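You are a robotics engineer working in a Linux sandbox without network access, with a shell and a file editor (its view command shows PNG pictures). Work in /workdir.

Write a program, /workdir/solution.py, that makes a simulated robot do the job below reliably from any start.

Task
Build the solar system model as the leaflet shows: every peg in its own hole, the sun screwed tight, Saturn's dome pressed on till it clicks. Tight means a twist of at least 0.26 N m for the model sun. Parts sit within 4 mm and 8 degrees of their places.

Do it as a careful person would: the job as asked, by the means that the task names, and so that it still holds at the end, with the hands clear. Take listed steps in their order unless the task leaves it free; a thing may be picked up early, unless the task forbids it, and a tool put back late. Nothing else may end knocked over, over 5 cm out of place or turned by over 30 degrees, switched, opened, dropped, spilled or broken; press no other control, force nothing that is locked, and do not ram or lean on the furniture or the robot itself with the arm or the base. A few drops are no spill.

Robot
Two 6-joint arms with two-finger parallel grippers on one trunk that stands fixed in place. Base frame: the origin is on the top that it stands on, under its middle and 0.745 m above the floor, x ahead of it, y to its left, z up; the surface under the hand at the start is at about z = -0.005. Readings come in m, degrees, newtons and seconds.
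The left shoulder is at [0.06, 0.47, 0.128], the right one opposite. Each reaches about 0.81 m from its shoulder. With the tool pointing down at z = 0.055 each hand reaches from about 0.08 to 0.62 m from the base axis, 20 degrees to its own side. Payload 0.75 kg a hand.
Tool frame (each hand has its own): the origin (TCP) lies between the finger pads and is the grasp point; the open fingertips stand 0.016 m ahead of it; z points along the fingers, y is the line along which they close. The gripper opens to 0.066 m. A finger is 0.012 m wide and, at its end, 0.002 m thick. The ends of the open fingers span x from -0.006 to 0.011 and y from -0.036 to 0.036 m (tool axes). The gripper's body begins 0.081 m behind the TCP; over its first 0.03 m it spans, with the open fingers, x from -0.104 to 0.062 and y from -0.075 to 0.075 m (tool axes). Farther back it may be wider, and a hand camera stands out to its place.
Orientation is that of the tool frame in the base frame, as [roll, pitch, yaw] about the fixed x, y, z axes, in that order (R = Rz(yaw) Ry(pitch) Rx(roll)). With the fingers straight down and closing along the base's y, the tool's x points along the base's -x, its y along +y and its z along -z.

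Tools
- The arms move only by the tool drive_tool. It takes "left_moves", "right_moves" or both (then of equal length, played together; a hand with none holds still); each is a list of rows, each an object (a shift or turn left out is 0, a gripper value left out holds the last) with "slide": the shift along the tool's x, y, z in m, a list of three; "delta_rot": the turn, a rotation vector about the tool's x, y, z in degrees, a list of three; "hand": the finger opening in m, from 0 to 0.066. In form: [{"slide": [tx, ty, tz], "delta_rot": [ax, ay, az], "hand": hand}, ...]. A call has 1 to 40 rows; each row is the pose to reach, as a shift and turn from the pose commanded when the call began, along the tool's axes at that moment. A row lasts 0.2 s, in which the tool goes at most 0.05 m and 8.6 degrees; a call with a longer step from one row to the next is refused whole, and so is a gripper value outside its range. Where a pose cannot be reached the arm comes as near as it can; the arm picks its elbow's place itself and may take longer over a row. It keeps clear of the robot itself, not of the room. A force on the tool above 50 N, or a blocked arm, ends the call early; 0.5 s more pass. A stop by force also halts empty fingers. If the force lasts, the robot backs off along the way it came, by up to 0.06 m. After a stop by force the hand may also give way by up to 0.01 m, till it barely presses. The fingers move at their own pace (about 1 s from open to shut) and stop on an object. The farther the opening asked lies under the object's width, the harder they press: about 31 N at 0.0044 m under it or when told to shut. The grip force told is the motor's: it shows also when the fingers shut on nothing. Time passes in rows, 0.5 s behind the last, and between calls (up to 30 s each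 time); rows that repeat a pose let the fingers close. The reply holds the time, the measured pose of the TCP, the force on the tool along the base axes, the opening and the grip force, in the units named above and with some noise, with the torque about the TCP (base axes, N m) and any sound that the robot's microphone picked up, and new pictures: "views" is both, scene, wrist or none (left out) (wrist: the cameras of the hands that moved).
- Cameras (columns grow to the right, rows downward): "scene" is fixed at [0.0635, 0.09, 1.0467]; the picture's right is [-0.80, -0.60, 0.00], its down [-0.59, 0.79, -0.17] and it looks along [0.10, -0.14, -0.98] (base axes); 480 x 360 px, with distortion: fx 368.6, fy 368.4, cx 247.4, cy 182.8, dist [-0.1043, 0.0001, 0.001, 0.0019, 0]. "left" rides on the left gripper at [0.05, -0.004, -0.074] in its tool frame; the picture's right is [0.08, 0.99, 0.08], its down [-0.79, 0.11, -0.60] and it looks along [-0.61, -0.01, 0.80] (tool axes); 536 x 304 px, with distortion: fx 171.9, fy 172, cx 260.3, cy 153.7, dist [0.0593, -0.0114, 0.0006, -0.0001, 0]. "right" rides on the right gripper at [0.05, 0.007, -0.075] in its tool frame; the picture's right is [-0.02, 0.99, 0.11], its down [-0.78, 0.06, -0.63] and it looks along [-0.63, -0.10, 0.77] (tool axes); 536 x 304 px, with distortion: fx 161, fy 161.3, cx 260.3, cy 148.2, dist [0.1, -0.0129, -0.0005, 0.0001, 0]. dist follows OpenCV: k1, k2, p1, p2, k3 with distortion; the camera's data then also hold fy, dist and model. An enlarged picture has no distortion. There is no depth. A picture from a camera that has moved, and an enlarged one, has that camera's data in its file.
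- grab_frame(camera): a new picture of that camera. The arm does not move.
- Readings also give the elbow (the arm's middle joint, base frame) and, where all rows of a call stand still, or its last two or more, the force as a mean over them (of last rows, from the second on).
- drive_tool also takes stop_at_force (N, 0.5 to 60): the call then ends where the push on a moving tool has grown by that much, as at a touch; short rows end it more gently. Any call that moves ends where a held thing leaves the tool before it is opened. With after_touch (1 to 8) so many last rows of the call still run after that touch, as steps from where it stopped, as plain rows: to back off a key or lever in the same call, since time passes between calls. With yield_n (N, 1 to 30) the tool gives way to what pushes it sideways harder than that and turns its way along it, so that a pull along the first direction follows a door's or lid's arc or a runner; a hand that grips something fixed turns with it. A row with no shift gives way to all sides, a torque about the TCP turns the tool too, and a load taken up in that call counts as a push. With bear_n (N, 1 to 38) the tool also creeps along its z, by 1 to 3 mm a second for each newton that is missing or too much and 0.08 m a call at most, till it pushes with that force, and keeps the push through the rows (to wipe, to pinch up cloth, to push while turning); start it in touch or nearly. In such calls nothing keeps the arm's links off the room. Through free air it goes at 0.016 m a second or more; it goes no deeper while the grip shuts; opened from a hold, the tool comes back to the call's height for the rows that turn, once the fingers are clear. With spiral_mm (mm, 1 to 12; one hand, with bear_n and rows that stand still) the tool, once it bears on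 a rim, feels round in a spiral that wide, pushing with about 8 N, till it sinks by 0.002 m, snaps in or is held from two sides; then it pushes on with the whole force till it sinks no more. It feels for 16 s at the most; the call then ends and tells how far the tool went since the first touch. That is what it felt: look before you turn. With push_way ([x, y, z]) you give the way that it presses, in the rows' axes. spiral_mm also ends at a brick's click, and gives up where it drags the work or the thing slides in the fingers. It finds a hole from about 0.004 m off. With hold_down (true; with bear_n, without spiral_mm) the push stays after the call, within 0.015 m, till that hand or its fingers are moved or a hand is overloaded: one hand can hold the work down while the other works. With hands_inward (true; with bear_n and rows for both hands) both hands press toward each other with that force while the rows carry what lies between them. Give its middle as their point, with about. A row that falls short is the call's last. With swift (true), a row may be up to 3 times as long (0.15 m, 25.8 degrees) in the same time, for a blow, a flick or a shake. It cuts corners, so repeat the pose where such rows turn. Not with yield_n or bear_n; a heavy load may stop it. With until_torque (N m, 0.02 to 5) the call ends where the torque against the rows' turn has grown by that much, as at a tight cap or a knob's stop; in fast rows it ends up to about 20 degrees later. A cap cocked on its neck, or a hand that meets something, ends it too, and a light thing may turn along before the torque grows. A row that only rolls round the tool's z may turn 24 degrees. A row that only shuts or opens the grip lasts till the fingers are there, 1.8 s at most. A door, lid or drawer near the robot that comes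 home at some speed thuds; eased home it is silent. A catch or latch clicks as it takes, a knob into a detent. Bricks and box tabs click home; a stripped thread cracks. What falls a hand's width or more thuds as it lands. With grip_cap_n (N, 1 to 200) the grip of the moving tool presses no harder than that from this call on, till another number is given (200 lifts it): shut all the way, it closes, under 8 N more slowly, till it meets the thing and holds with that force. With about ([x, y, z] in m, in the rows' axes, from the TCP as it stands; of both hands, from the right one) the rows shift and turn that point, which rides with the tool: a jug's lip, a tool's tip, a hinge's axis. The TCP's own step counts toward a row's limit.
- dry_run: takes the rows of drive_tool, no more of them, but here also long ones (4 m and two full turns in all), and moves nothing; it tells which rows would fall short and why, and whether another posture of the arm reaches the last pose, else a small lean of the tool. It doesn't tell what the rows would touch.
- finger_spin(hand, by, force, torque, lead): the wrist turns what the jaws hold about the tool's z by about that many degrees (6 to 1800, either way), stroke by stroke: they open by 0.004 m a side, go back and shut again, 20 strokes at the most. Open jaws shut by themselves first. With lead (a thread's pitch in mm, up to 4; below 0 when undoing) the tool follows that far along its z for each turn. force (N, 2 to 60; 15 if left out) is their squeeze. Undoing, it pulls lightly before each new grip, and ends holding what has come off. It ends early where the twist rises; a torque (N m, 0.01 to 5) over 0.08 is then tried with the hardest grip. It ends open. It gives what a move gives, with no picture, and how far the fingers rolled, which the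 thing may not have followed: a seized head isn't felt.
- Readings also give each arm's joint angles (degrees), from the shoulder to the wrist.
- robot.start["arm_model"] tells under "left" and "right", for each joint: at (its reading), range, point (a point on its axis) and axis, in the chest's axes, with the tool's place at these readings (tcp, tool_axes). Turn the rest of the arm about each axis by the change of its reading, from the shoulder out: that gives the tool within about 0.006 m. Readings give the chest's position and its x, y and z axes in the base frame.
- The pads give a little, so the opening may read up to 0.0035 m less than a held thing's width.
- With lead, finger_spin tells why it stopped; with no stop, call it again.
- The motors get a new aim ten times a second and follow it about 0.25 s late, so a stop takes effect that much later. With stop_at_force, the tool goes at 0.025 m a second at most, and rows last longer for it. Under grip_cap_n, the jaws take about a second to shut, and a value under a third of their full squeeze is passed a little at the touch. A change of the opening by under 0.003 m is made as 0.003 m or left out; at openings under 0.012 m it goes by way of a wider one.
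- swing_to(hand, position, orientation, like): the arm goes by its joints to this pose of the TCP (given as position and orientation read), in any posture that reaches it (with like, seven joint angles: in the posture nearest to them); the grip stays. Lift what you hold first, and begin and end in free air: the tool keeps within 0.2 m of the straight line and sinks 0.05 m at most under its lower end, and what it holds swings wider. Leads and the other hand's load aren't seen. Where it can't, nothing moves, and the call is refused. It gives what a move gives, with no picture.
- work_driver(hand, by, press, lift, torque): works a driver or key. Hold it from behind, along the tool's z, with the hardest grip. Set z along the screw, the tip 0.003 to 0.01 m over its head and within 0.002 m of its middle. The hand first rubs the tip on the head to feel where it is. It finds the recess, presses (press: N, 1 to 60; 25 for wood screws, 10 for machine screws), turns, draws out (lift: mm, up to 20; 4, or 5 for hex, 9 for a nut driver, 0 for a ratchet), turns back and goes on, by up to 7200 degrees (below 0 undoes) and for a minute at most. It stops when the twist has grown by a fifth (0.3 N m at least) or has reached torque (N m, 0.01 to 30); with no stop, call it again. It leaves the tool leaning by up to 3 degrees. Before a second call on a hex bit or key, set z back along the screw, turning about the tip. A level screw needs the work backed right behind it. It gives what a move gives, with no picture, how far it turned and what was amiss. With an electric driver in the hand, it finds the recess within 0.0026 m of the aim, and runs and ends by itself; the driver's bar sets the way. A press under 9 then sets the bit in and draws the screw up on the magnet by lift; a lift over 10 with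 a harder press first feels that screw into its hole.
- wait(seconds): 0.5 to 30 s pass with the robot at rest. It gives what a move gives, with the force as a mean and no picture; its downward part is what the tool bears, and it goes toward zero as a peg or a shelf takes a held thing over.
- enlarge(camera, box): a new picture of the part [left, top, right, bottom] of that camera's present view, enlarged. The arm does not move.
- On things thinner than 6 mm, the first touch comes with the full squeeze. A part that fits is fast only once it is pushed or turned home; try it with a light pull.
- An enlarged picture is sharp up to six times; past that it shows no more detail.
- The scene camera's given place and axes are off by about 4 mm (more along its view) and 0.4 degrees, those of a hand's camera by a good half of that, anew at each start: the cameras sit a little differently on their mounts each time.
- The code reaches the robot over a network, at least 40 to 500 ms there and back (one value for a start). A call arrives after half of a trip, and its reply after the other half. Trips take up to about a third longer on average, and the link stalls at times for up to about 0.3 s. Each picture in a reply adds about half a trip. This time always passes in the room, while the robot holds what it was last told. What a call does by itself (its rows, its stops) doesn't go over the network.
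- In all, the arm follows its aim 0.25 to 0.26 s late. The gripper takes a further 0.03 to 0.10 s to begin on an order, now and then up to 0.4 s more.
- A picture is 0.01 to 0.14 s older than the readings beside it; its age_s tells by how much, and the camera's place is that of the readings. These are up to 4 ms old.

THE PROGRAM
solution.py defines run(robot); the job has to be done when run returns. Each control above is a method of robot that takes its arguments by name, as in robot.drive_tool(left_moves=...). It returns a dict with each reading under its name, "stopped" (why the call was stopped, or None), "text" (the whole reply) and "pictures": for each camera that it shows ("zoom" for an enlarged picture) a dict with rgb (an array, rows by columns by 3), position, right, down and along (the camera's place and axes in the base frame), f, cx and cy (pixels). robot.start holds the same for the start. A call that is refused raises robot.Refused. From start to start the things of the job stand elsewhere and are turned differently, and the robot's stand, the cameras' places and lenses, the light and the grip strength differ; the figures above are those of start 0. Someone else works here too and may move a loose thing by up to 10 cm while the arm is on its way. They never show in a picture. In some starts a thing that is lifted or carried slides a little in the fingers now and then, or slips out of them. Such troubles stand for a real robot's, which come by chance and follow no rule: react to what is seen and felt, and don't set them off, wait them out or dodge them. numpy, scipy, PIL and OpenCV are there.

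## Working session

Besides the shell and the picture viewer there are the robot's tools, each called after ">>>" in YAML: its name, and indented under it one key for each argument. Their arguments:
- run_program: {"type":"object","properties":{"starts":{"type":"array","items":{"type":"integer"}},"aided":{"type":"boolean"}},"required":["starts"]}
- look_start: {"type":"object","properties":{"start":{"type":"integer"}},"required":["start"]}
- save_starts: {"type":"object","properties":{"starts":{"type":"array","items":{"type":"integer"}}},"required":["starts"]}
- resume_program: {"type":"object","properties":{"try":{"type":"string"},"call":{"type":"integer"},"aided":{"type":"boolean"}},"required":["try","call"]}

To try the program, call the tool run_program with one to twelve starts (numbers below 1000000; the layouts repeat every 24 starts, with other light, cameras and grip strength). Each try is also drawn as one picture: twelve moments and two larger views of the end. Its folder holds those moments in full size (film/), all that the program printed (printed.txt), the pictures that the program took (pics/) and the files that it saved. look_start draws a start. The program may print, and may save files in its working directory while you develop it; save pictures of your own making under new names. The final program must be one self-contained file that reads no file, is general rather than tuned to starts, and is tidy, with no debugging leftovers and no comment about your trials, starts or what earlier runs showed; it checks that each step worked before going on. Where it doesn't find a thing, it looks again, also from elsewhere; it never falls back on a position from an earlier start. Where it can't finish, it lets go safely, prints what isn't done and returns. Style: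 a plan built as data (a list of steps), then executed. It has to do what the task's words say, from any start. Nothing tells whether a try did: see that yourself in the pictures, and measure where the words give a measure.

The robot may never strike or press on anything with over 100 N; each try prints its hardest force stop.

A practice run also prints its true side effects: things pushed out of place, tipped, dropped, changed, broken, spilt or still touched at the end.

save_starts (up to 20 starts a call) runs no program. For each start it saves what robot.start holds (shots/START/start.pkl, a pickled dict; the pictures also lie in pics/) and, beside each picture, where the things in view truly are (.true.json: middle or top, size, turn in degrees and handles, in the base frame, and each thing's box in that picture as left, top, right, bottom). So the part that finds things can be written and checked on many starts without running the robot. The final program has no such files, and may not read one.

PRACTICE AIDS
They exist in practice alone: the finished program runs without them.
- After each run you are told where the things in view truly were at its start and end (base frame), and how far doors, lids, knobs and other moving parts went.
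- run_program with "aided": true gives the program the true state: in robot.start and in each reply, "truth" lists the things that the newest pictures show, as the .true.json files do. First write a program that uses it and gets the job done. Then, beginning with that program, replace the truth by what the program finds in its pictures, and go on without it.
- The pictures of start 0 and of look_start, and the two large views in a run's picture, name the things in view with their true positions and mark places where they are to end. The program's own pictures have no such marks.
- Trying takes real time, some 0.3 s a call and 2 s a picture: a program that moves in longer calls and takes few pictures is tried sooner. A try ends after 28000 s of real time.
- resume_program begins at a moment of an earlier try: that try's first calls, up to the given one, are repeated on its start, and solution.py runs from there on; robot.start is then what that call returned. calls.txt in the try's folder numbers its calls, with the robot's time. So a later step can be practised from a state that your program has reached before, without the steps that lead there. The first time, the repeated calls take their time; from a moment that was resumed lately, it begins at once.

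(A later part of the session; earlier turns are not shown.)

>>> run_program:
  starts: [98,106,107,108,109,110,111,112,113,114,115,116]

```text
start 98: the program ran to its end; ended at 1252 s after 771 calls; force stops 0; side effects: none; picture: runs/023_start98/film.png
truly, at the start (base frame, m): model mercury middle [0.067, -0.033, 0.023], turned 110.0 degrees; model venus middle [0.418, 0.307, 0.032], turned 101.0 degrees; model earth middle [0.18, -0.097, 0.027], turned 128.0 degrees; model mars middle [0.341, 0.361, 0.008], turned -140.0 degrees; model jupiter middle [0.487, 0.413, 0.034], turned 23.0 degrees; saturn bowl middle [0.325, -0.151, 0.034], turned 52.0 degrees; model uranus middle [0.138, 0.163, 0.029], turned 129.0 degrees; model neptune middle [0.458, 0.345, 0.035], turned -43.0 degrees; model moon middle [0.25, 0.304, 0.029], turned 102.0 degrees; saturn ring middle [0.317, -0.231, 0.017], turned -113.0 degrees; model sun middle [0.391, -0.137, 0.033], turned 148.0 degrees; saturn dome middle [0.4, -0.239, 0.028], turned -96.0 degrees; orbit disc middle [0.35, 0.037, 0.019], turned -96.0 degrees; cream work board middle [0.35, 0.037, 0.01], turned -96.0 degrees; solar system leaflet middle [0.617, 0.003, 0.13], turned -94.0 degrees; pink t-shirt middle [0.329, -0.439, 0.029], its own corners (two of the hem, then the upper outer ends) [[0.325, -0.518, -0.001], [0.324, -0.445, -0.002], [0.432, -0.4, -0.002], [0.247, -0.485, -0.002]], the middle of its top edge [0.361, -0.358, 0.002], 20% lying open
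truly, at the end (base frame, m): model mercury middle [0.311, 0.058, 0.034], turned -31.0 degrees; model venus middle [0.319, -0.007, 0.037], turned 44.0 degrees; model earth middle [0.337, 0.099, 0.038], turned 151.0 degrees; model mars middle [0.28, 0.02, 0.036], turned -15.0 degrees; model jupiter middle [0.412, 0.094, 0.045], turned -63.0 degrees; saturn bowl middle [0.408, -0.034, 0.039], turned 16.0 degrees; model uranus middle [0.332, -0.059, 0.04], turned 157.0 degrees; model neptune middle [0.457, 0.034, 0.04], turned -40.0 degrees; saturn ring middle [0.408, -0.034, 0.06], turned 174.0 degrees; model sun middle [0.352, 0.037, 0.053], turned 59.0 degrees; saturn dome middle [0.408, -0.034, 0.073], turned -178.0 degrees; pink t-shirt middle [0.329, -0.439, 0.029], its own corners (two of the hem, then the upper outer ends) [[0.325, -0.518, -0.001], [0.324, -0.445, -0.002], [0.432, -0.4, -0.002], [0.247, -0.485, -0.002]], the middle of its top edge [0.361, -0.358, 0.002], 20% lying open
The model is built.

start 106: the program ran to its end; ended at 1076 s after 826 calls; force stops 0; side effects: none; picture: runs/023_start106/film.png
truly, at the start (base frame, m): model mercury middle [0.437, 0.157, 0.028], turned -45.0 degrees; model venus middle [0.259, 0.216, 0.031], turned -20.0 degrees; model earth middle [0.218, -0.265, 0.031], turned 5.0 degrees; model mars middle [0.211, -0.3, 0.03], turned 126.0 degrees; model jupiter middle [0.36, 0.274, 0.033], turned 152.0 degrees; saturn bowl middle [0.305, -0.212, 0.032], turned 35.0 degrees; model uranus middle [0.149, 0.044, 0.028], turned -107.0 degrees; model neptune middle [0.342, 0.11, 0.033], turned 163.0 degrees; saturn ring middle [0.315, -0.322, 0.017], turned -93.0 degrees; model sun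 middle [0.406, -0.22, 0.025], turned 24.0 degrees; saturn dome middle [0.393, -0.321, 0.027], turned -90.0 degrees; orbit disc middle [0.317, -0.069, 0.019], turned -90.0 degrees; cream work board middle [0.317, -0.069, 0.01], turned -90.0 degrees; solar system leaflet middle [0.568, -0.105, 0.131], turned -91.0 degrees; pink t-shirt middle [0.35, -0.543, 0.03], its own corners (two of the hem, then the upper outer ends) [[0.355, -0.622, 0.0], [0.346, -0.55, -0.001], [0.448, -0.494, -0.001], [0.273, -0.598, -0.001]], the middle of its top edge [0.372, -0.46, 0.003], 20% lying open
truly, at the end (base frame, m): model mercury middle [0.276, -0.055, 0.033], turned -61.0 degrees; model venus middle [0.291, -0.114, 0.035], turned 7.0 degrees; model earth middle [0.297, -0.013, 0.036], turned 180.0 degrees; model mars middle [0.251, -0.093, 0.034], turned 54.0 degrees; model jupiter middle [0.367, -0.011, 0.043], turned -172.0 degrees; saturn bowl middle [0.376, -0.131, 0.037], turned 22.0 degrees; model uranus middle [0.308, -0.162, 0.038], turned -112.0 degrees; model neptune middle [0.416, -0.062, 0.038], turned -159.0 degrees; model moon middle [0.263, -0.002, 0.032], turned -180.0 degrees; saturn ring middle [0.375, -0.131, 0.057], turned -123.0 degrees; model sun middle [0.317, -0.07, 0.051], turned 93.0 degrees; saturn dome middle [0.375, -0.132, 0.069], turned 154.0 degrees; pink t-shirt middle [0.35, -0.543, 0.03], its own corners (two of the hem, then the upper outer ends) [[0.355, -0.622, 0.0], [0.346, -0.55, -0.001], [0.448, -0.494, -0.001], [0.273, -0.598, -0.001]], the middle of its top edge [0.372, -0.46, 0.003], 20% lying open; orbit disc middle [0.317, -0.07, 0.019], turned -91.0 degrees
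The model is built.

start 107: the program ran to its end; ended at 1017 s after 786 calls; force stops 0; side effects: none; picture: runs/023_start107/film.png
truly, at the start (base frame, m): model mercury middle [0.227, -0.198, 0.031], turned 63.0 degrees; model venus middle [0.346, 0.325, 0.033], turned -60.0 degrees; model earth middle [0.153, 0.023, 0.028], turned -14.0 degrees; model mars middle [0.45, 0.346, 0.026], turned -82.0 degrees; model jupiter middle [0.454, 0.219, 0.041], turned -141.0 degrees; saturn bowl middle [0.332, -0.179, 0.035], turned 57.0 degrees; model uranus middle [0.317, 0.203, 0.036], turned 170.0 degrees; model neptune middle [0.396, 0.311, 0.036], turned 64.0 degrees; model moon middle [0.153, -0.05, 0.024], turned -128.0 degrees; saturn ring middle [0.318, -0.238, 0.019], turned 88.0 degrees; model sun middle [0.403, -0.137, 0.035], turned -59.0 degrees; saturn dome middle [0.4, -0.242, 0.029], turned -93.0 degrees; orbit disc middle [0.337, 0.023, 0.021], turned -93.0 degrees; cream work board middle [0.337, 0.023, 0.012], turned -93.0 degrees; solar system leaflet middle [0.601, 0.009, 0.132], turned -93.0 degrees
truly, at the end (base frame, m): model mercury middle [0.296, 0.042, 0.035], turned -74.0 degrees; model venus middle [0.308, -0.02, 0.038], turned 34.0 degrees; model earth middle [0.319, 0.084, 0.039], turned 16.0 degrees; model mars middle [0.269, 0.004, 0.037], turned -130.0 degrees; model jupiter middle [0.393, 0.083, 0.046], turned 143.0 degrees; saturn bowl middle [0.396, -0.041, 0.04], turned 22.0 degrees; model uranus middle [0.324, -0.071, 0.041], turned -106.0 degrees; model neptune middle [0.44, 0.028, 0.04], turned -69.0 degrees; saturn ring middle [0.396, -0.041, 0.06], turned 39.0 degrees; model sun middle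 [0.337, 0.025, 0.054], turned 123.0 degrees; saturn dome middle [0.396, -0.041, 0.073], turned -124.0 degrees; pink t-shirt middle [0.342, -0.453, 0.031], its own corners (two of the hem, then the upper outer ends) [[0.343, -0.532, 0.001], [0.338, -0.459, 0.001], [0.443, -0.409, 0.0], [0.263, -0.503, 0.0]], the middle of its top edge [0.369, -0.37, 0.004], 20% lying open
The model is built.

start 108: the program ran to its end; ended at 960 s after 753 calls; force stops 0; side effects: none; picture: runs/023_start108/film.png
truly, at the start (base frame, m): model mercury middle [0.186, -0.103, 0.021], turned 162.0 degrees; model venus middle [0.377, 0.411, 0.004], turned -4.0 degrees; model earth middle [0.184, 0.026, 0.024], turned 52.0 degrees; model mars middle [0.425, 0.232, 0.028], turned -131.0 degrees; model jupiter middle [0.428, 0.357, 0.037], turned 46.0 degrees; saturn bowl middle [0.351, -0.085, 0.031], turned -58.0 degrees; model uranus middle [0.179, 0.192, 0.027], turned -156.0 degrees; model neptune middle [0.35, 0.366, 0.032], turned -153.0 degrees; model moon middle [0.201, 0.328, 0.026], turned -67.0 degrees; saturn ring middle [0.34, -0.195, 0.015], turned 88.0 degrees; model sun middle [0.438, -0.081, 0.023], turned 84.0 degrees; saturn dome middle [0.422, -0.192, 0.025], turned -88.0 degrees; orbit disc middle [0.335, 0.064, 0.017], turned -88.0 degrees; cream work board middle [0.335, 0.064, 0.008], turned -88.0 degrees; solar system leaflet middle [0.606, 0.071, 0.128], turned -86.0 degrees; pink t-shirt middle [0.384, -0.409, 0.028], its own corners (two of the hem, then the upper outer ends) [[0.392, -0.488, -0.003], [0.38, -0.417, -0.003], [0.481, -0.356, -0.003], [0.31, -0.467, -0.003]], the middle of its top edge [0.403, -0.325, 0.001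], 20% lying open
truly, at the end (base frame, m): model mercury middle [0.293, 0.079, 0.032], turned -141.0 degrees; model venus middle [0.31, 0.018, 0.034], turned -98.0 degrees; model earth middle [0.312, 0.122, 0.035], turned 84.0 degrees; model mars middle [0.269, 0.038, 0.033], turned -99.0 degrees; model jupiter middle [0.384, 0.128, 0.042], turned 2.0 degrees; saturn bowl middle [0.399, 0.005, 0.036], turned -62.0 degrees; model uranus middle [0.33, -0.03, 0.037], turned -29.0 degrees; model neptune middle [0.436, 0.077, 0.037], turned 47.0 degrees; model moon middle [0.276, 0.133, 0.031], turned 55.0 degrees; saturn ring middle [0.398, 0.005, 0.057], turned 23.0 degrees; model sun middle [0.335, 0.065, 0.05], turned 26.0 degrees; saturn dome middle [0.399, 0.005, 0.069], turned -16.0 degrees; pink t-shirt middle [0.384, -0.409, 0.028], its own corners (two of the hem, then the upper outer ends) [[0.392, -0.488, -0.003], [0.38, -0.417, -0.003], [0.481, -0.356, -0.003], [0.31, -0.467, -0.003]], the middle of its top edge [0.403, -0.325, 0.001], 20% lying open; cream work board middle [0.335, 0.064, 0.008], turned -88.0 degrees; orbit disc middle [0.335, 0.065, 0.017], turned -88.0 degrees
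The model is built.

start 109: the program ran to its end; ended at 962 s after 771 calls; force stops 0; side effects: none; picture: runs/023_start109/film.png
truly, at the start (base frame, m): model mercury middle [0.119, -0.354, 0.02], turned 151.0 degrees; model venus middle [0.464, 0.137, 0.023], turned -107.0 degrees; model earth middle [0.137, -0.174, 0.023], turned 103.0 degrees; model mars middle [0.366, 0.26, 0.022], turned 167.0 degrees; model jupiter middle [0.356, 0.133, 0.036], turned 107.0 degrees; saturn bowl middle [0.276, -0.249, 0.03], turned -102.0 degrees; model uranus middle [0.166, 0.137, 0.026], turned 76.0 degrees; model neptune middle [0.444, 0.214, 0.031], turned -35.0 degrees; model moon middle [0.136, 0.255, 0.02], turned -45.0 degrees; saturn ring middle [0.268, -0.325, 0.014], turned 81.0 degrees; model sun middle [0.343, -0.198, 0.022], turned 97.0 degrees; saturn dome middle [0.35, -0.333, 0.024], turned -96.0 degrees; orbit disc middle [0.3, -0.068, 0.016], turned -96.0 degrees; cream work board middle [0.3, -0.068, 0.008], turned -96.0 degrees; solar system leaflet middle [0.563, -0.095, 0.128], turned -96.0 degrees; pink t-shirt middle [0.281, -0.543, 0.027], its own corners (two of the hem, then the upper outer ends) [[0.278, -0.622, -0.004], [0.276, -0.55, -0.004], [0.384, -0.504, -0.004], [0.199, -0.59, -0.004]], the middle of its top edge [0.312, -0.462, 0.0], 20% lying open
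truly, at the end (base frame, m): model mercury middle [0.261, -0.049, 0.031], turned -100.0 degrees; model venus middle [0.269, -0.111, 0.033], turned -125.0 degrees; model earth middle [0.285, -0.008, 0.034], turned -127.0 degrees; model mars middle [0.231, -0.085, 0.032], turned -132.0 degrees; model jupiter middle [0.358, -0.013, 0.041], turned 128.0 degrees; saturn bowl middle [0.355, -0.136, 0.035], turned -138.0 degrees; model uranus middle [0.282, -0.161, 0.036], turned 101.0 degrees; model neptune middle [0.402, -0.07, 0.036], turned -13.0 degrees; saturn ring middle [0.355, -0.136, 0.056], turned -86.0 degrees; model sun middle [0.3, -0.068, 0.049], turned 29.0 degrees; saturn dome middle [0.355, -0.136, 0.068], turned 142.0 degrees; pink t-shirt middle [0.281, -0.543, 0.027], its own corners (two of the hem, then the upper outer ends) [[0.278, -0.622, -0.004], [0.276, -0.55, -0.004], [0.384, -0.504, -0.004], [0.199, -0.59, -0.004]], the middle of its top edge [0.312, -0.462, 0.0], 20% lying open; orbit disc middle [0.3, -0.068, 0.016], turned -96.0 degrees
The model is built.

start 110: the program ran to its end; ended at 1095 s after 886 calls; force stops 0; side effects: none; picture: runs/023_start110/film.png
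truly, at the start (base frame, m): model mercury middle [0.207, -0.096, 0.03], turned 138.0 degrees; model venus middle [0.192, -0.225, 0.032], turned -135.0 degrees; model earth middle [0.327, 0.307, 0.033], turned 47.0 degrees; model mars middle [0.404, 0.387, 0.025], turned -163.0 degrees; model jupiter middle [0.472, 0.298, 0.04], turned 166.0 degrees; saturn bowl middle [0.358, -0.103, 0.034], turned 169.0 degrees; model uranus middle [0.359, 0.205, 0.036], turned -91.0 degrees; model neptune middle [0.255, 0.273, 0.035], turned -2.0 degrees; model moon middle [0.144, 0.354, 0.023], turned -121.0 degrees; saturn ring middle [0.318, -0.215, 0.018], turned -75.0 degrees; model sun middle [0.458, -0.122, 0.026], turned -8.0 degrees; saturn dome middle [0.4, -0.22, 0.028], turned -93.0 degrees; orbit disc middle [0.339, 0.047, 0.02], turned -93.0 degrees; cream work board middle [0.339, 0.047, 0.011], turned -93.0 degrees; solar system leaflet middle [0.608, -0.012, 0.131], turned -94.0 degrees; pink t-shirt middle [0.34, -0.429, 0.03], its own corners (two of the hem, then the upper outer ends) [[0.34, -0.508, 0.0], [0.336, -0.435, 0.0], [0.441, -0.385, 0.0], [0.26, -0.479, 0.0]], the middle of its top edge [0.368, -0.346, 0.003], 20% lying open
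truly, at the end (base frame, m): model mercury middle [0.294, 0.07, 0.035], turned -171.0 degrees; model venus middle [0.307, 0.007, 0.037], turned 125.0 degrees; model earth middle [0.317, 0.112, 0.038], turned 119.0 degrees; model mars middle [0.267, 0.031, 0.036], turned 113.0 degrees; model jupiter middle [0.391, 0.112, 0.045], turned 89.0 degrees; saturn bowl middle [0.395, -0.013, 0.039], turned -133.0 degrees; model uranus middle [0.322, -0.043, 0.04], turned -17.0 degrees; model neptune middle [0.439, 0.056, 0.04], turned 49.0 degrees; model moon middle [0.282, 0.126, 0.034], turned -129.0 degrees; saturn ring middle [0.395, -0.014, 0.06], turned -135.0 degrees; model sun middle [0.336, 0.052, 0.054], turned -114.0 degrees; saturn dome middle [0.395, -0.013, 0.073], turned -10.0 degrees; pink t-shirt middle [0.34, -0.429, 0.03], its own corners (two of the hem, then the upper outer ends) [[0.34, -0.508, 0.0], [0.336, -0.435, 0.0], [0.441, -0.385, 0.0], [0.26, -0.479, 0.0]], the middle of its top edge [0.368, -0.346, 0.003], 20% lying open
Trouble: the bowl is not where it was
The model is built.

start 111: the program ran to its end; ended at 1110 s after 767 calls; force stops 0; side effects: none; picture: runs/023_start111/film.png
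truly, at the start (base frame, m): model mercury middle [0.172, -0.174, 0.02], turned -169.0 degrees; model venus middle [0.288, 0.327, 0.022], turned -113.0 degrees; model earth middle [0.195, -0.308, 0.023], turned -16.0 degrees; model mars middle [0.318, 0.261, 0.027], turned -48.0 degrees; model jupiter middle [0.302, 0.17, 0.035], turned 59.0 degrees; saturn bowl middle [0.303, -0.169, 0.029], turned 99.0 degrees; model uranus middle [0.118, 0.104, 0.025], turned -144.0 degrees; model neptune middle [0.362, 0.346, 0.025], turned -85.0 degrees; model moon middle [0.218, 0.267, 0.025], turned -38.0 degrees; saturn ring middle [0.332, -0.257, 0.014], turned 113.0 degrees; model sun middle [0.393, -0.202, 0.022], turned -55.0 degrees; saturn dome middle [0.412, -0.248, 0.024], turned -83.0 degrees; orbit disc middle [0.307, -0.003, 0.016], turned -83.0 degrees; cream work board middle [0.307, -0.003, 0.007], turned -83.0 degrees; solar system leaflet middle [0.572, 0.016, 0.127], turned -82.0 degrees; pink t-shirt middle [0.393, -0.471, 0.027], its own corners (two of the hem, then the upper outer ends) [[0.406, -0.549, -0.004], [0.389, -0.478, -0.004], [0.485, -0.41, -0.004], [0.323, -0.534, -0.004]], the middle of its top edge [0.405, -0.385, 0.0], 20% lying open
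truly, at the end (base frame, m): model mercury middle [0.265, 0.005, 0.03], turned 2.0 degrees; model venus middle [0.286, -0.053, 0.033], turned 7.0 degrees; model earth middle [0.279, 0.049, 0.033], turned 145.0 degrees; model mars middle [0.244, -0.037, 0.031], turned 46.0 degrees; model jupiter middle [0.35, 0.061, 0.04], turned 69.0 degrees; saturn bowl middle [0.375, -0.058, 0.034], turned 79.0 degrees; model uranus middle [0.31, -0.098, 0.036], turned -118.0 degrees; model neptune middle [0.405, 0.015, 0.035], turned 107.0 degrees; model moon middle [0.244, 0.056, 0.029], turned 88.0 degrees; saturn ring middle [0.375, -0.058, 0.055], turned 70.0 degrees; model sun middle [0.307, -0.005, 0.048], turned 79.0 degrees; saturn dome middle [0.375, -0.058, 0.067], turned -71.0 degrees; pink t-shirt middle [0.393, -0.471, 0.027], its own corners (two of the hem, then the upper outer ends) [[0.406, -0.549, -0.004], [0.389, -0.478, -0.004], [0.485, -0.41, -0.004], [0.323, -0.534, -0.004]], the middle of its top edge [0.405, -0.385, 0.0], 20% lying open
The model is built.

start 112: the program ran to its end; ended at 1289 s after 919 calls; force stops 0; side effects: none; picture: runs/023_start112/film.png
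truly, at the start (base frame, m): model mercury middle [0.23, -0.269, 0.025], turned -75.0 degrees; model venus middle [0.471, 0.098, 0.021], turned -96.0 degrees; model earth middle [0.13, -0.074, 0.022], turned 161.0 degrees; model mars middle [0.382, 0.311, 0.02], turned -162.0 degrees; model jupiter middle [0.324, 0.105, 0.035], turned 102.0 degrees; saturn bowl middle [0.335, -0.208, 0.029], turned -23.0 degrees; model uranus middle [0.184, 0.102, 0.024], turned -86.0 degrees; model neptune middle [0.451, 0.284, 0.024], turned -179.0 degrees; model moon middle [0.197, 0.31, 0.018], turned 54.0 degrees; saturn ring middle [0.327, -0.319, 0.013], turned -109.0 degrees; model sun middle [0.439, -0.27, 0.021], turned -78.0 degrees; saturn dome middle [0.409, -0.319, 0.023], turned -90.0 degrees; orbit disc middle [0.331, -0.06, 0.015], turned -90.0 degrees; cream work board middle [0.331, -0.06, 0.006], turned -90.0 degrees; solar system leaflet middle [0.596, -0.06, 0.126], turned -90.0 degrees; pink t-shirt middle [0.363, -0.535, 0.026], its own corners (two of the hem, then the upper outer ends) [[0.368, -0.614, -0.005], [0.359, -0.542, -0.005], [0.461, -0.486, -0.005], [0.286, -0.59, -0.005]], the middle of its top edge [0.385, -0.451, -0.001], 20% lying open
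truly, at the end (base frame, m): model mercury middle [0.285, -0.053, 0.03], turned 135.0 degrees; model venus middle [0.3, -0.114, 0.032], turned -123.0 degrees; model earth middle [0.306, -0.01, 0.033], turned -163.0 degrees; model mars middle [0.26, -0.092, 0.031], turned -62.0 degrees; model jupiter middle [0.378, -0.007, 0.04], turned 48.0 degrees; saturn bowl middle [0.388, -0.13, 0.034], turned -21.0 degrees; model uranus middle [0.318, -0.163, 0.035], turned -70.0 degrees; model neptune middle [0.428, -0.06, 0.035], turned 73.0 degrees; saturn ring middle [0.388, -0.13, 0.054], turned -148.0 degrees; model sun middle [0.327, -0.068, 0.048], turned -163.0 degrees; saturn dome middle [0.388, -0.13, 0.067], turned 176.0 degrees; pink t-shirt middle [0.363, -0.535, 0.026], its own corners (two of the hem, then the upper outer ends) [[0.368, -0.614, -0.005], [0.359, -0.542, -0.005], [0.461, -0.486, -0.005], [0.286, -0.59, -0.005]], the middle of its top edge [0.385, -0.451, -0.001], 20% lying open; orbit disc middle [0.327, -0.068, 0.015], turned -90.0 degrees
Trouble: the mars is not where it was
The model is built.

start 113: the program ran to its end; ended at 1323 s after 776 calls; force stops 0; side effects: none; picture: runs/023_start113/film.png
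truly, at the start (base frame, m): model mercury middle [0.143, -0.001, 0.019], turned -111.0 degrees; model venus middle [0.426, 0.328, 0.027], turned 54.0 degrees; model earth middle [0.24, -0.093, 0.028], turned -37.0 degrees; model mars middle [0.42, 0.436, 0.02], turned -34.0 degrees; model jupiter middle [0.26, 0.421, 0.029], turned -22.0 degrees; saturn bowl middle [0.365, -0.121, 0.029], turned 112.0 degrees; model uranus middle [0.099, 0.075, 0.025], turned 27.0 degrees; model neptune middle [0.336, 0.33, 0.03], turned 124.0 degrees; model moon middle [0.107, 0.345, 0.019], turned -99.0 degrees; saturn ring middle [0.345, -0.178, 0.013], turned 106.0 degrees; model sun middle [0.415, -0.068, 0.029], turned -111.0 degrees; saturn dome middle [0.426, -0.169, 0.023], turned -84.0 degrees; orbit disc middle [0.321, 0.081, 0.015], turned -84.0 degrees; cream work board middle [0.321, 0.081, 0.006], turned -84.0 degrees; solar system leaflet middle [0.584, 0.11, 0.127], turned -84.0 degrees; pink t-shirt middle [0.403, -0.388, 0.026], its own corners (two of the hem, then the upper outer ends) [[0.417, -0.466, -0.005], [0.4, -0.395, -0.005], [0.496, -0.328, -0.005], [0.333, -0.45, -0.005]], the middle of its top edge [0.416, -0.302, -0.001], 20% lying open
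truly, at the end (base frame, m): model mercury middle [0.278, 0.092, 0.03], turned -44.0 degrees; model venus middle [0.3, 0.033, 0.032], turned 165.0 degrees; model earth middle [0.294, 0.137, 0.033], turned 1.0 degrees; model mars middle [0.257, 0.05, 0.031], turned 41.0 degrees; model jupiter middle [0.366, 0.148, 0.04], turned 140.0 degrees; model uranus middle [0.323, -0.014, 0.035], turned -19.0 degrees; model neptune middle [0.422, 0.101, 0.035], turned 138.0 degrees; model moon middle [0.258, 0.145, 0.029], turned 79.0 degrees; saturn ring middle [0.389, 0.028, 0.055], turned 64.0 degrees; model sun middle [0.321, 0.081, 0.048], turned -6.0 degrees; saturn dome middle [0.389, 0.028, 0.067], turned -100.0 degrees; pink t-shirt middle [0.403, -0.388, 0.026], its own corners (two of the hem, then the upper outer ends) [[0.417, -0.466, -0.005], [0.4, -0.395, -0.005], [0.496, -0.328, -0.005], [0.333, -0.45, -0.005]], the middle of its top edge [0.416, -0.302, -0.001], 20% lying open; cream work board middle [0.322, 0.082, 0.006], turned -84.0 degrees; orbit disc middle [0.321, 0.081, 0.015], turned -84.0 degrees
The model is built.

start 114: the program ran to its end; ended at 938 s after 767 calls; force stops 0; side effects: none; picture: runs/023_start114/film.png
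truly, at the start (base frame, m): model mercury middle [0.304, -0.309, 0.017], turned -99.0 degrees; model venus middle [0.351, 0.224, 0.025], turned 101.0 degrees; model earth middle [0.218, -0.152, 0.026], turned -152.0 degrees; model mars middle [0.434, 0.236, 0.024], turned 42.0 degrees; model jupiter middle [0.457, 0.328, 0.033], turned -178.0 degrees; saturn bowl middle [0.352, -0.127, 0.027], turned -73.0 degrees; model uranus middle [0.276, 0.273, 0.029], turned 104.0 degrees; model neptune middle [0.305, 0.346, 0.028], turned 164.0 degrees; model moon middle [0.173, 0.351, 0.017], turned -141.0 degrees; saturn ring middle [0.337, -0.211, 0.011], turned 78.0 degrees; model sun middle [0.429, -0.062, 0.019], turned 71.0 degrees; saturn dome middle [0.419, -0.208, 0.021], turned -88.0 degrees; orbit disc middle [0.333, 0.049, 0.013], turned -88.0 degrees; cream work board middle [0.333, 0.049, 0.004], turned -88.0 degrees; pink t-shirt middle [0.38, -0.424, 0.024], its own corners (two of the hem, then the upper outer ends) [[0.387, -0.503, -0.007], [0.376, -0.432, -0.007], [0.477, -0.372, -0.007], [0.305, -0.482, -0.007]], the middle of its top edge [0.399, -0.34, -0.003], 20% lying open; solar system leaflet middle [0.598, 0.028, 0.125], turned -86.0 degrees
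truly, at the end (base frame, m): model mercury middle [0.292, 0.067, 0.028], turned 141.0 degrees; model venus middle [0.308, 0.006, 0.03], turned -23.0 degrees; model earth middle [0.311, 0.11, 0.031], turned -101.0 degrees; model mars middle [0.267, 0.026, 0.029], turned 82.0 degrees; model jupiter middle [0.384, 0.115, 0.038], turned 119.0 degrees; saturn bowl middle [0.397, -0.008, 0.032], turned -97.0 degrees; model uranus middle [0.327, -0.043, 0.033], turned -148.0 degrees; model neptune middle [0.435, 0.064, 0.033], turned 6.0 degrees; saturn ring middle [0.397, -0.008, 0.053], turned 14.0 degrees; model sun middle [0.334, 0.052, 0.046], turned 8.0 degrees; saturn dome middle [0.397, -0.008, 0.065], turned -139.0 degrees; pink t-shirt middle [0.38, -0.424, 0.024], its own corners (two of the hem, then the upper outer ends) [[0.387, -0.503, -0.007], [0.376, -0.432, -0.007], [0.477, -0.372, -0.007], [0.305, -0.482, -0.007]], the middle of its top edge [0.399, -0.34, -0.003], 20% lying open
The model is built.

start 115: the program did not end by itself; ended at 126 s after 189 calls; force stops 0; side effects: none; picture: runs/023_start115/film.png
truly, at the start (base frame, m): model mercury middle [0.11, -0.16, 0.017], turned -153.0 degrees; model venus middle [0.371, 0.227, 0.025], turned -121.0 degrees; model earth middle [0.158, -0.173, 0.026], turned 46.0 degrees; model mars middle [0.296, 0.287, 0.018], turned -167.0 degrees; model jupiter middle [0.322, 0.125, 0.033], turned -100.0 degrees; saturn bowl middle [0.339, -0.224, 0.027], turned -23.0 degrees; model uranus middle [0.192, 0.141, 0.028], turned 36.0 degrees; model neptune middle [0.474, 0.229, 0.022], turned 55.0 degrees; model moon middle [0.147, 0.303, 0.017], turned -100.0 degrees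; saturn ring middle [0.273, -0.317, 0.011], turned 102.0 degrees; model sun middle [0.413, -0.244, 0.018], turned 23.0 degrees; saturn dome middle [0.354, -0.322, 0.021], turned -94.0 degrees; orbit disc middle [0.294, -0.058, 0.013], turned -94.0 degrees; cream work board middle [0.294, -0.058, 0.004], turned -94.0 degrees; solar system leaflet middle [0.564, -0.092, 0.125], turned -95.0 degrees; pink t-shirt middle [0.294, -0.534, 0.024], its own corners (two of the hem, then the upper outer ends) [[0.294, -0.613, -0.007], [0.29, -0.541, -0.007], [0.395, -0.491, -0.007], [0.214, -0.584, -0.007]], the middle of its top edge [0.322, -0.452, -0.003], 20% lying open
truly, at the end (base frame, m): model mercury middle [0.11, -0.16, 0.017], turned -153.0 degrees; model venus middle [0.371, 0.227, 0.025], turned -121.0 degrees; model earth middle [0.158, -0.173, 0.026], turned 46.0 degrees; model mars middle [0.296, 0.287, 0.018], turned -167.0 degrees; model jupiter middle [0.322, 0.125, 0.033], turned -100.0 degrees; saturn bowl middle [0.339, -0.224, 0.027], turned -23.0 degrees; model uranus middle [0.192, 0.141, 0.028], turned 36.0 degrees; model neptune middle [0.474, 0.229, 0.022], turned 55.0 degrees; model moon middle [0.147, 0.303, 0.017], turned -100.0 degrees; saturn ring middle [0.273, -0.317, 0.011], turned 102.0 degrees; model sun middle [0.413, -0.244, 0.018], turned 23.0 degrees; saturn dome middle [0.354, -0.322, 0.021], turned -94.0 degrees; pink t-shirt middle [0.294, -0.534, 0.024], its own corners (two of the hem, then the upper outer ends) [[0.294, -0.613, -0.007], [0.29, -0.541, -0.007], [0.395, -0.491, -0.007], [0.214, -0.584, -0.007]], the middle of its top edge [0.322, -0.452, -0.003], 20% lying open; orbit disc middle [0.294, -0.058, 0.013], turned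 -94.0 degrees

start 116: the program ran to its end; ended at 917 s after 731 calls; force stops 0; side effects: none; picture: runs/023_start116/film.png
truly, at the start (base frame, m): model mercury middle [0.146, -0.134, 0.023], turned 55.0 degrees; model venus middle [0.402, 0.386, 0.025], turned -3.0 degrees; model earth middle [0.215, -0.277, 0.026], turned -28.0 degrees; model mars middle [0.477, 0.286, 0.03], turned -13.0 degrees; model jupiter middle [0.366, -0.09, 0.038], turned 50.0 degrees; saturn bowl middle [0.325, 0.344, 0.033], turned 1.0 degrees; model uranus middle [0.172, 0.156, 0.028], turned -171.0 degrees; model neptune middle [0.485, 0.186, 0.034], turned 84.0 degrees; saturn ring middle [0.337, -0.191, 0.017], turned 87.0 degrees; model sun middle [0.429, -0.105, 0.033], turned 154.0 degrees; saturn dome middle [0.415, -0.195, 0.027], turned -93.0 degrees; orbit disc middle [0.353, 0.059, 0.019], turned -93.0 degrees; cream work board middle [0.353, 0.059, 0.011], turned -93.0 degrees; solar system leaflet middle [0.599, 0.114, 0.131], turned -93.0 degrees; pink t-shirt middle [0.362, -0.417, 0.031], its own corners (two of the hem, then the upper outer ends) [[0.363, -0.496, 0.0], [0.357, -0.424, 0.0], [0.462, -0.372, 0.0], [0.282, -0.468, 0.0]], the middle of its top edge [0.388, -0.334, 0.004], 20% lying open
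truly, at the end (base frame, m): model mercury middle [0.313, 0.075, 0.033], turned 121.0 degrees; model venus middle [0.324, 0.015, 0.036], turned -34.0 degrees; model earth middle [0.334, 0.115, 0.036], turned -135.0 degrees; model mars middle [0.286, 0.038, 0.035], turned 30.0 degrees; model jupiter middle [0.404, 0.115, 0.043], turned 4.0 degrees; saturn bowl middle [0.409, -0.004, 0.037], turned 80.0 degrees; model uranus middle [0.34, -0.033, 0.039], turned -44.0 degrees; model neptune middle [0.45, 0.063, 0.038], turned 18.0 degrees; saturn ring middle [0.409, -0.004, 0.057], turned 22.0 degrees; model sun middle [0.352, 0.058, 0.051], turned -134.0 degrees; saturn dome middle [0.409, -0.004, 0.069], turned -17.0 degrees; pink t-shirt middle [0.362, -0.417, 0.031], its own corners (two of the hem, then the upper outer ends) [[0.363, -0.496, 0.0], [0.357, -0.424, 0.0], [0.462, -0.372, 0.0], [0.282, -0.468, 0.0]], the middle of its top edge [0.388, -0.334, 0.004], 20% lying open; cream work board middle [0.353, 0.06, 0.011], turned -93.0 degrees; orbit disc middle [0.352, 0.058, 0.019], turned -93.0 degrees
The model is built.
```

```bash
cd /workdir; ls -la runs/023_start115 runs/023_start114 | cut -c1-150; echo; cat runs/023_start115/printed.txt | tail -20; echo ---; tail -20 runs/023_start115/dbg.txt | cut -c1-300; echo ---; tail -5 runs/023_start115/calls.txt | cut -c1-300; echo; grep -H -E "leaflet|found|disc \[0" runs/023_start1*/dbg.txt | cut -c1-110 | grep -v "  disc" | head -50
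```

```text
runs/023_start114:
total 2932
drwxr-xr-x  4 agent agent    4096 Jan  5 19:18 .
drwxr-xr-x 88 agent agent    4096 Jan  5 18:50 ..
-rw-r--r--  1 agent agent   16562 Jan  1  1970 calls.txt
-rw-r--r--  1 agent agent   35970 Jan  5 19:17 cases.pkl
-rw-r--r--  1 agent agent   35832 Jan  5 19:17 dbg.txt
drwxr-xr-x  2 agent agent    4096 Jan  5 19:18 film
-rw-r--r--  1 agent agent 1424376 Jan  1  1970 film.png
-rw-r--r--  1 agent agent 1255489 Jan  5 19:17 log.pkl
drwxr-xr-x  2 agent agent   20480 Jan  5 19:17 pics
-rw-r--r--  1 agent agent      20 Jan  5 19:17 printed.txt
-rw-r--r--  1 agent agent   93426 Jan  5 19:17 sets.pkl
-rw-r--r--  1 agent agent   86724 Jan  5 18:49 solution.py

runs/023_start115:
total 1596
drwxr-xr-x  4 agent agent    4096 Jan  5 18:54 .
drwxr-xr-x 88 agent agent    4096 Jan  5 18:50 ..
-rw-r--r--  1 agent agent    3595 Jan  1  1970 calls.txt
-rw-r--r--  1 agent agent     198 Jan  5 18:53 dbg.txt
drwxr-xr-x  2 agent agent    4096 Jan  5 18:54 film
-rw-r--r--  1 agent agent 1507638 Jan  1  1970 film.png
drwxr-xr-x  2 agent agent   12288 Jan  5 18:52 pics
-rw-r--r--  1 agent agent       0 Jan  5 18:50 printed.txt
-rw-r--r--  1 agent agent   86724 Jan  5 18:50 solution.py

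---
[0 z0 0s w0] STEP survey table
[189 z161 126s w145] disc [ 0.2896 -0.0565  0.0172] -93.49975424406965 0.9600941900387483 [8, 10]
[189 z161 126s w190] leaflet 0.83 (array([466.9, -82.7,  -7.8]), -1)
---
185 120.3 s enlarge
186 120.4 s enlarge
187 120.5 s enlarge
188 120.6 s enlarge
189 125.5 s drive_tool

runs/023_start106/dbg.txt:[189 z161 128s w157] leaflet 0.82 (array([ 477.8, -102.6,   -1.9]), -1)
runs/023_start106/dbg.txt:[189 z161 128s w343] found mercury[438, 156, 46] t0 m0.95 sun[403, -222, 26] t73 m0.
runs/023_start107/dbg.txt:[189 z161 139s w151] disc [0.3346 0.0247 0.024 ] -92.93206727197013 0.96658634398344
runs/023_start107/dbg.txt:[189 z161 139s w163] leaflet 0.8 (array([506.4,  15.9,  -1.1]), 0)
runs/023_start107/dbg.txt:[189 z161 139s w375] found ring[316, -236, 18] t0 m0.96 dome[399, -240, 22] t0 m0.91
runs/023_start108/dbg.txt:[189 z161 135s w152] disc [0.3383 0.0613 0.0209] -88.07774324526123 0.95926985385092
runs/023_start108/dbg.txt:[189 z161 135s w178] leaflet 0.81 (array([516.9,  59.6,  -4.1]), 2)
runs/023_start108/dbg.txt:[189 z161 135s w416] found ring[342, -198, 15] t0 m0.98 mercury[189, -105, 39] t0 m0
runs/023_start109/dbg.txt:[189 z161 119s w163] leaflet 0.85 (array([468.9, -78.3,  -4.6]), 0)
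runs/023_start109/dbg.txt:[189 z161 119s w471] found earth[137, -170, 41] t0 m0.93 neptune[440, 221, 48] t0 m0
runs/023_start110/dbg.txt:[189 z161 121s w140] disc [0.3424 0.0428 0.0239] -93.84741871741947 0.97280364112232
runs/023_start110/dbg.txt:[189 z161 121s w168] leaflet 0.78 (array([516.2, -11.8,  -1.4]), -1)
runs/023_start110/dbg.txt:[189 z161 121s w410] found mars[410, 382, 43] t0 m0.89 jupiter[478, 293, 55] t0 m0.9
runs/023_start110/dbg.txt:[663 z262 770s w1367] found bowl[446, -97, 21] t74 m0.76
runs/023_start110/dbg.txt:[724 z295 848s w1487] found bowl[120, -157, 15] t75 m0.64
runs/023_start111/dbg.txt:[189 z161 156s w209] leaflet 0.82 (array([473.2,  -1.9,  -5.2]), 2)
runs/023_start111/dbg.txt:[189 z161 156s w418] found ring[324, -260, 13] t0 m0.96 uranus[112, 102, 41] t0 m0.9
runs/023_start112/dbg.txt:[189 z161 149s w201] leaflet 0.84 (array([505.4, -62.9,  -5.5]), 0)
runs/023_start112/dbg.txt:[189 z161 149s w424] found mercury[233, -270, 43] t0 m0.93 earth[134, -75, 40] t0 m0
runs/023_start112/dbg.txt:[550 z243 722s w1198] found mars[279, -110, 28] t83 m0.82
runs/023_start113/dbg.txt:[189 z161 231s w209] disc [0.3276 0.0743 0.0199] -84.18316141472442 0.96062688241712
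runs/023_start113/dbg.txt:[189 z161 231s w249] leaflet 0.8 (array([497.7,  91.6,  -5.1]), 0)
runs/023_start113/dbg.txt:[189 z161 231s w463] found uranus[106, 69, 42] t0 m0.92 mercury[150, -7, 38] t0 m0.9
runs/023_start114/dbg.txt:[189 z161 122s w143] disc [0.329  0.046  0.0174] -88.85564509106888 0.96082524805107
runs/023_start114/dbg.txt:[189 z161 122s w171] leaflet 0.84 (array([500.7,  14.8,  -7.6]), 3)
runs/023_start114/dbg.txt:[189 z161 122s w449] found ring[330, -214, 11] t0 m0.97 mercury[295, -312, 36] t0 m0
runs/023_start115/dbg.txt:[189 z161 126s w190] leaflet 0.83 (array([466.9, -82.7,  -7.8]), -1)
runs/023_start116/dbg.txt:[189 z161 122s w141] disc [0.3569 0.0603 0.0216] -92.49724306666154 0.92609608809939
runs/023_start116/dbg.txt:[189 z161 122s w147] leaflet 0.82 (array([509.7, 120.4,  -2.5]), 0)
runs/023_start116/dbg.txt:[189 z161 122s w348] found ring[341, -190, 16] t0 m0.98 uranus[176, 157, 43] t0 m0.9
```

```bash
cd /workdir && cat exp/rec2.py; cat dev/replay.py; ls exp
```

```text
import sys,time; sys.path.insert(0,'/workdir/dev')
from sets import *; import show,plot
m=load_src()
for a in sys.argv[1:]:
  pat,*ns=a.split(':')
  for s,b,vs in load_sets(m,pat,None,list(map(int,ns))):
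    t0=time.time(); n=s['names'][0]
    if s['kind']=='inspect':
        p=b.parts[n]; q=p.at(p.centre).recognise(vs,b.terrain().allows); print(s['id'],n,f'was t{p.tilt/m.DEG:.0f} now t{q.tilt/m.DEG:.0f} m{q.match:.2f}')
    elif s['kind']=='near' or s['kind']=='note' and len(s['names'])==1:
        print(s['id'],end=' '); b.parts.pop(n,None); b.note_parts([n],vs,[m.Part(n,b.disc.scale,b.disc.origin+.04*m.UP)]); print('   ',round(time.time()-t0))
    elif ns:
        print(s['id'],end=' '); b.note_parts(s['names'],vs); print('   ',round(time.time()-t0))
import pickle,glob,cv2,numpy as np,sys,types
np.set_printoptions(precision=4,suppress=True,linewidth=200)
def load_src(extra=()):
    m=types.ModuleType('sol'); sys.modules['sol']=m; m.dbg=print; m.mm=lambda x:np.round(np.asarray(x)*1000,1)
    for f in sorted(glob.glob('/workdir/src/*.py'))+list(extra): exec(compile(open(f).read(),f,'exec'),m.__dict__)
    return m
class End(BaseException): pass
def zooms(run): return sorted(glob.glob(run+'/pics/*zoom.png'),key=lambda f:int(f.split('/')[-1].split('_')[0]))
def load_log(run):
    log=pickle.load(open(run+'/log.pkl','rb'))
    new=[l[2]['pictures']['zoom'] for l in log if l[0]=='enlarge' and 'refused' not in l[2] and 'file' not in l[2]['pictures']['zoom']]
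    for p,f in zip(new[::-1],zooms(run)[::-1]): p['file']=f
    for c,p in log[0][2]['pictures'].items(): p.setdefault('file',f'{run}/pics/000_{c}.png')
    return log
def rgb(p): return cv2.imread(p['file'])[:,:,::-1].copy()
class Replay:
    class Refused(Exception): pass
    def __init__(s,run,stop=10**9):
        s.log=load_log(run); s.i=0; s.stop=stop; s.truth={}
        s.start=s.log[0][2]; s.tr(s.start)
        for c,p in s.start['pictures'].items(): p['rgb']=rgb(p)
    def tr(s,r):
        for t in r.get('truth') or []: s.truth[t['name'].split()[-1]]=t
    def __getattr__(s,name):
        if name.startswith('__'): raise AttributeError(name)
        def f(**kw):
            s.i+=1
            if s.i>=len(s.log) or s.i>s.stop or s.log[s.i][0]!=name: raise End(s.i,name)
            r=s.log[s.i][2]
            if 'refused' in r: raise s.Refused(r['refused'])
            s.tr(r)
            if name=='enlarge':
                p=r['pictures']['zoom']; r=dict(r); r['pictures']={'zoom':dict(p,rgb=rgb(p))}
            return r
        return f
an1.py
an2.py
an3.py
an4.py
an5.py
base.py
body.py
body2.py
body3.py
bowl.py
col.py
col2.py
crop.py
det1.py
det2.py
det3.py
det4.py
det5.py
det6.py
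e1.py
e2.py
e3.py
e4.py
e5.py
fing.py
fit1.py
fit2.py
fit3.py
fit4.py
fit5.py
gam.py
ins.py
jup.py
kin.py
lag.py
lag2.py
lag3.py
leaf.py
look.py
map.py
map2.py
mc.py
pic.py
pl1.py
pl2.py
pl3.py
plot.py
rec1.py
rec2.py
rec3.py
rev.py
sh1.py
sh2.py
sh3.py
sh4.py
stiff.py
trk.py
vis.py
x1.py
x2.py
x3.py
x4.py
x5.py
x6.py
x7.py
x8.py
```

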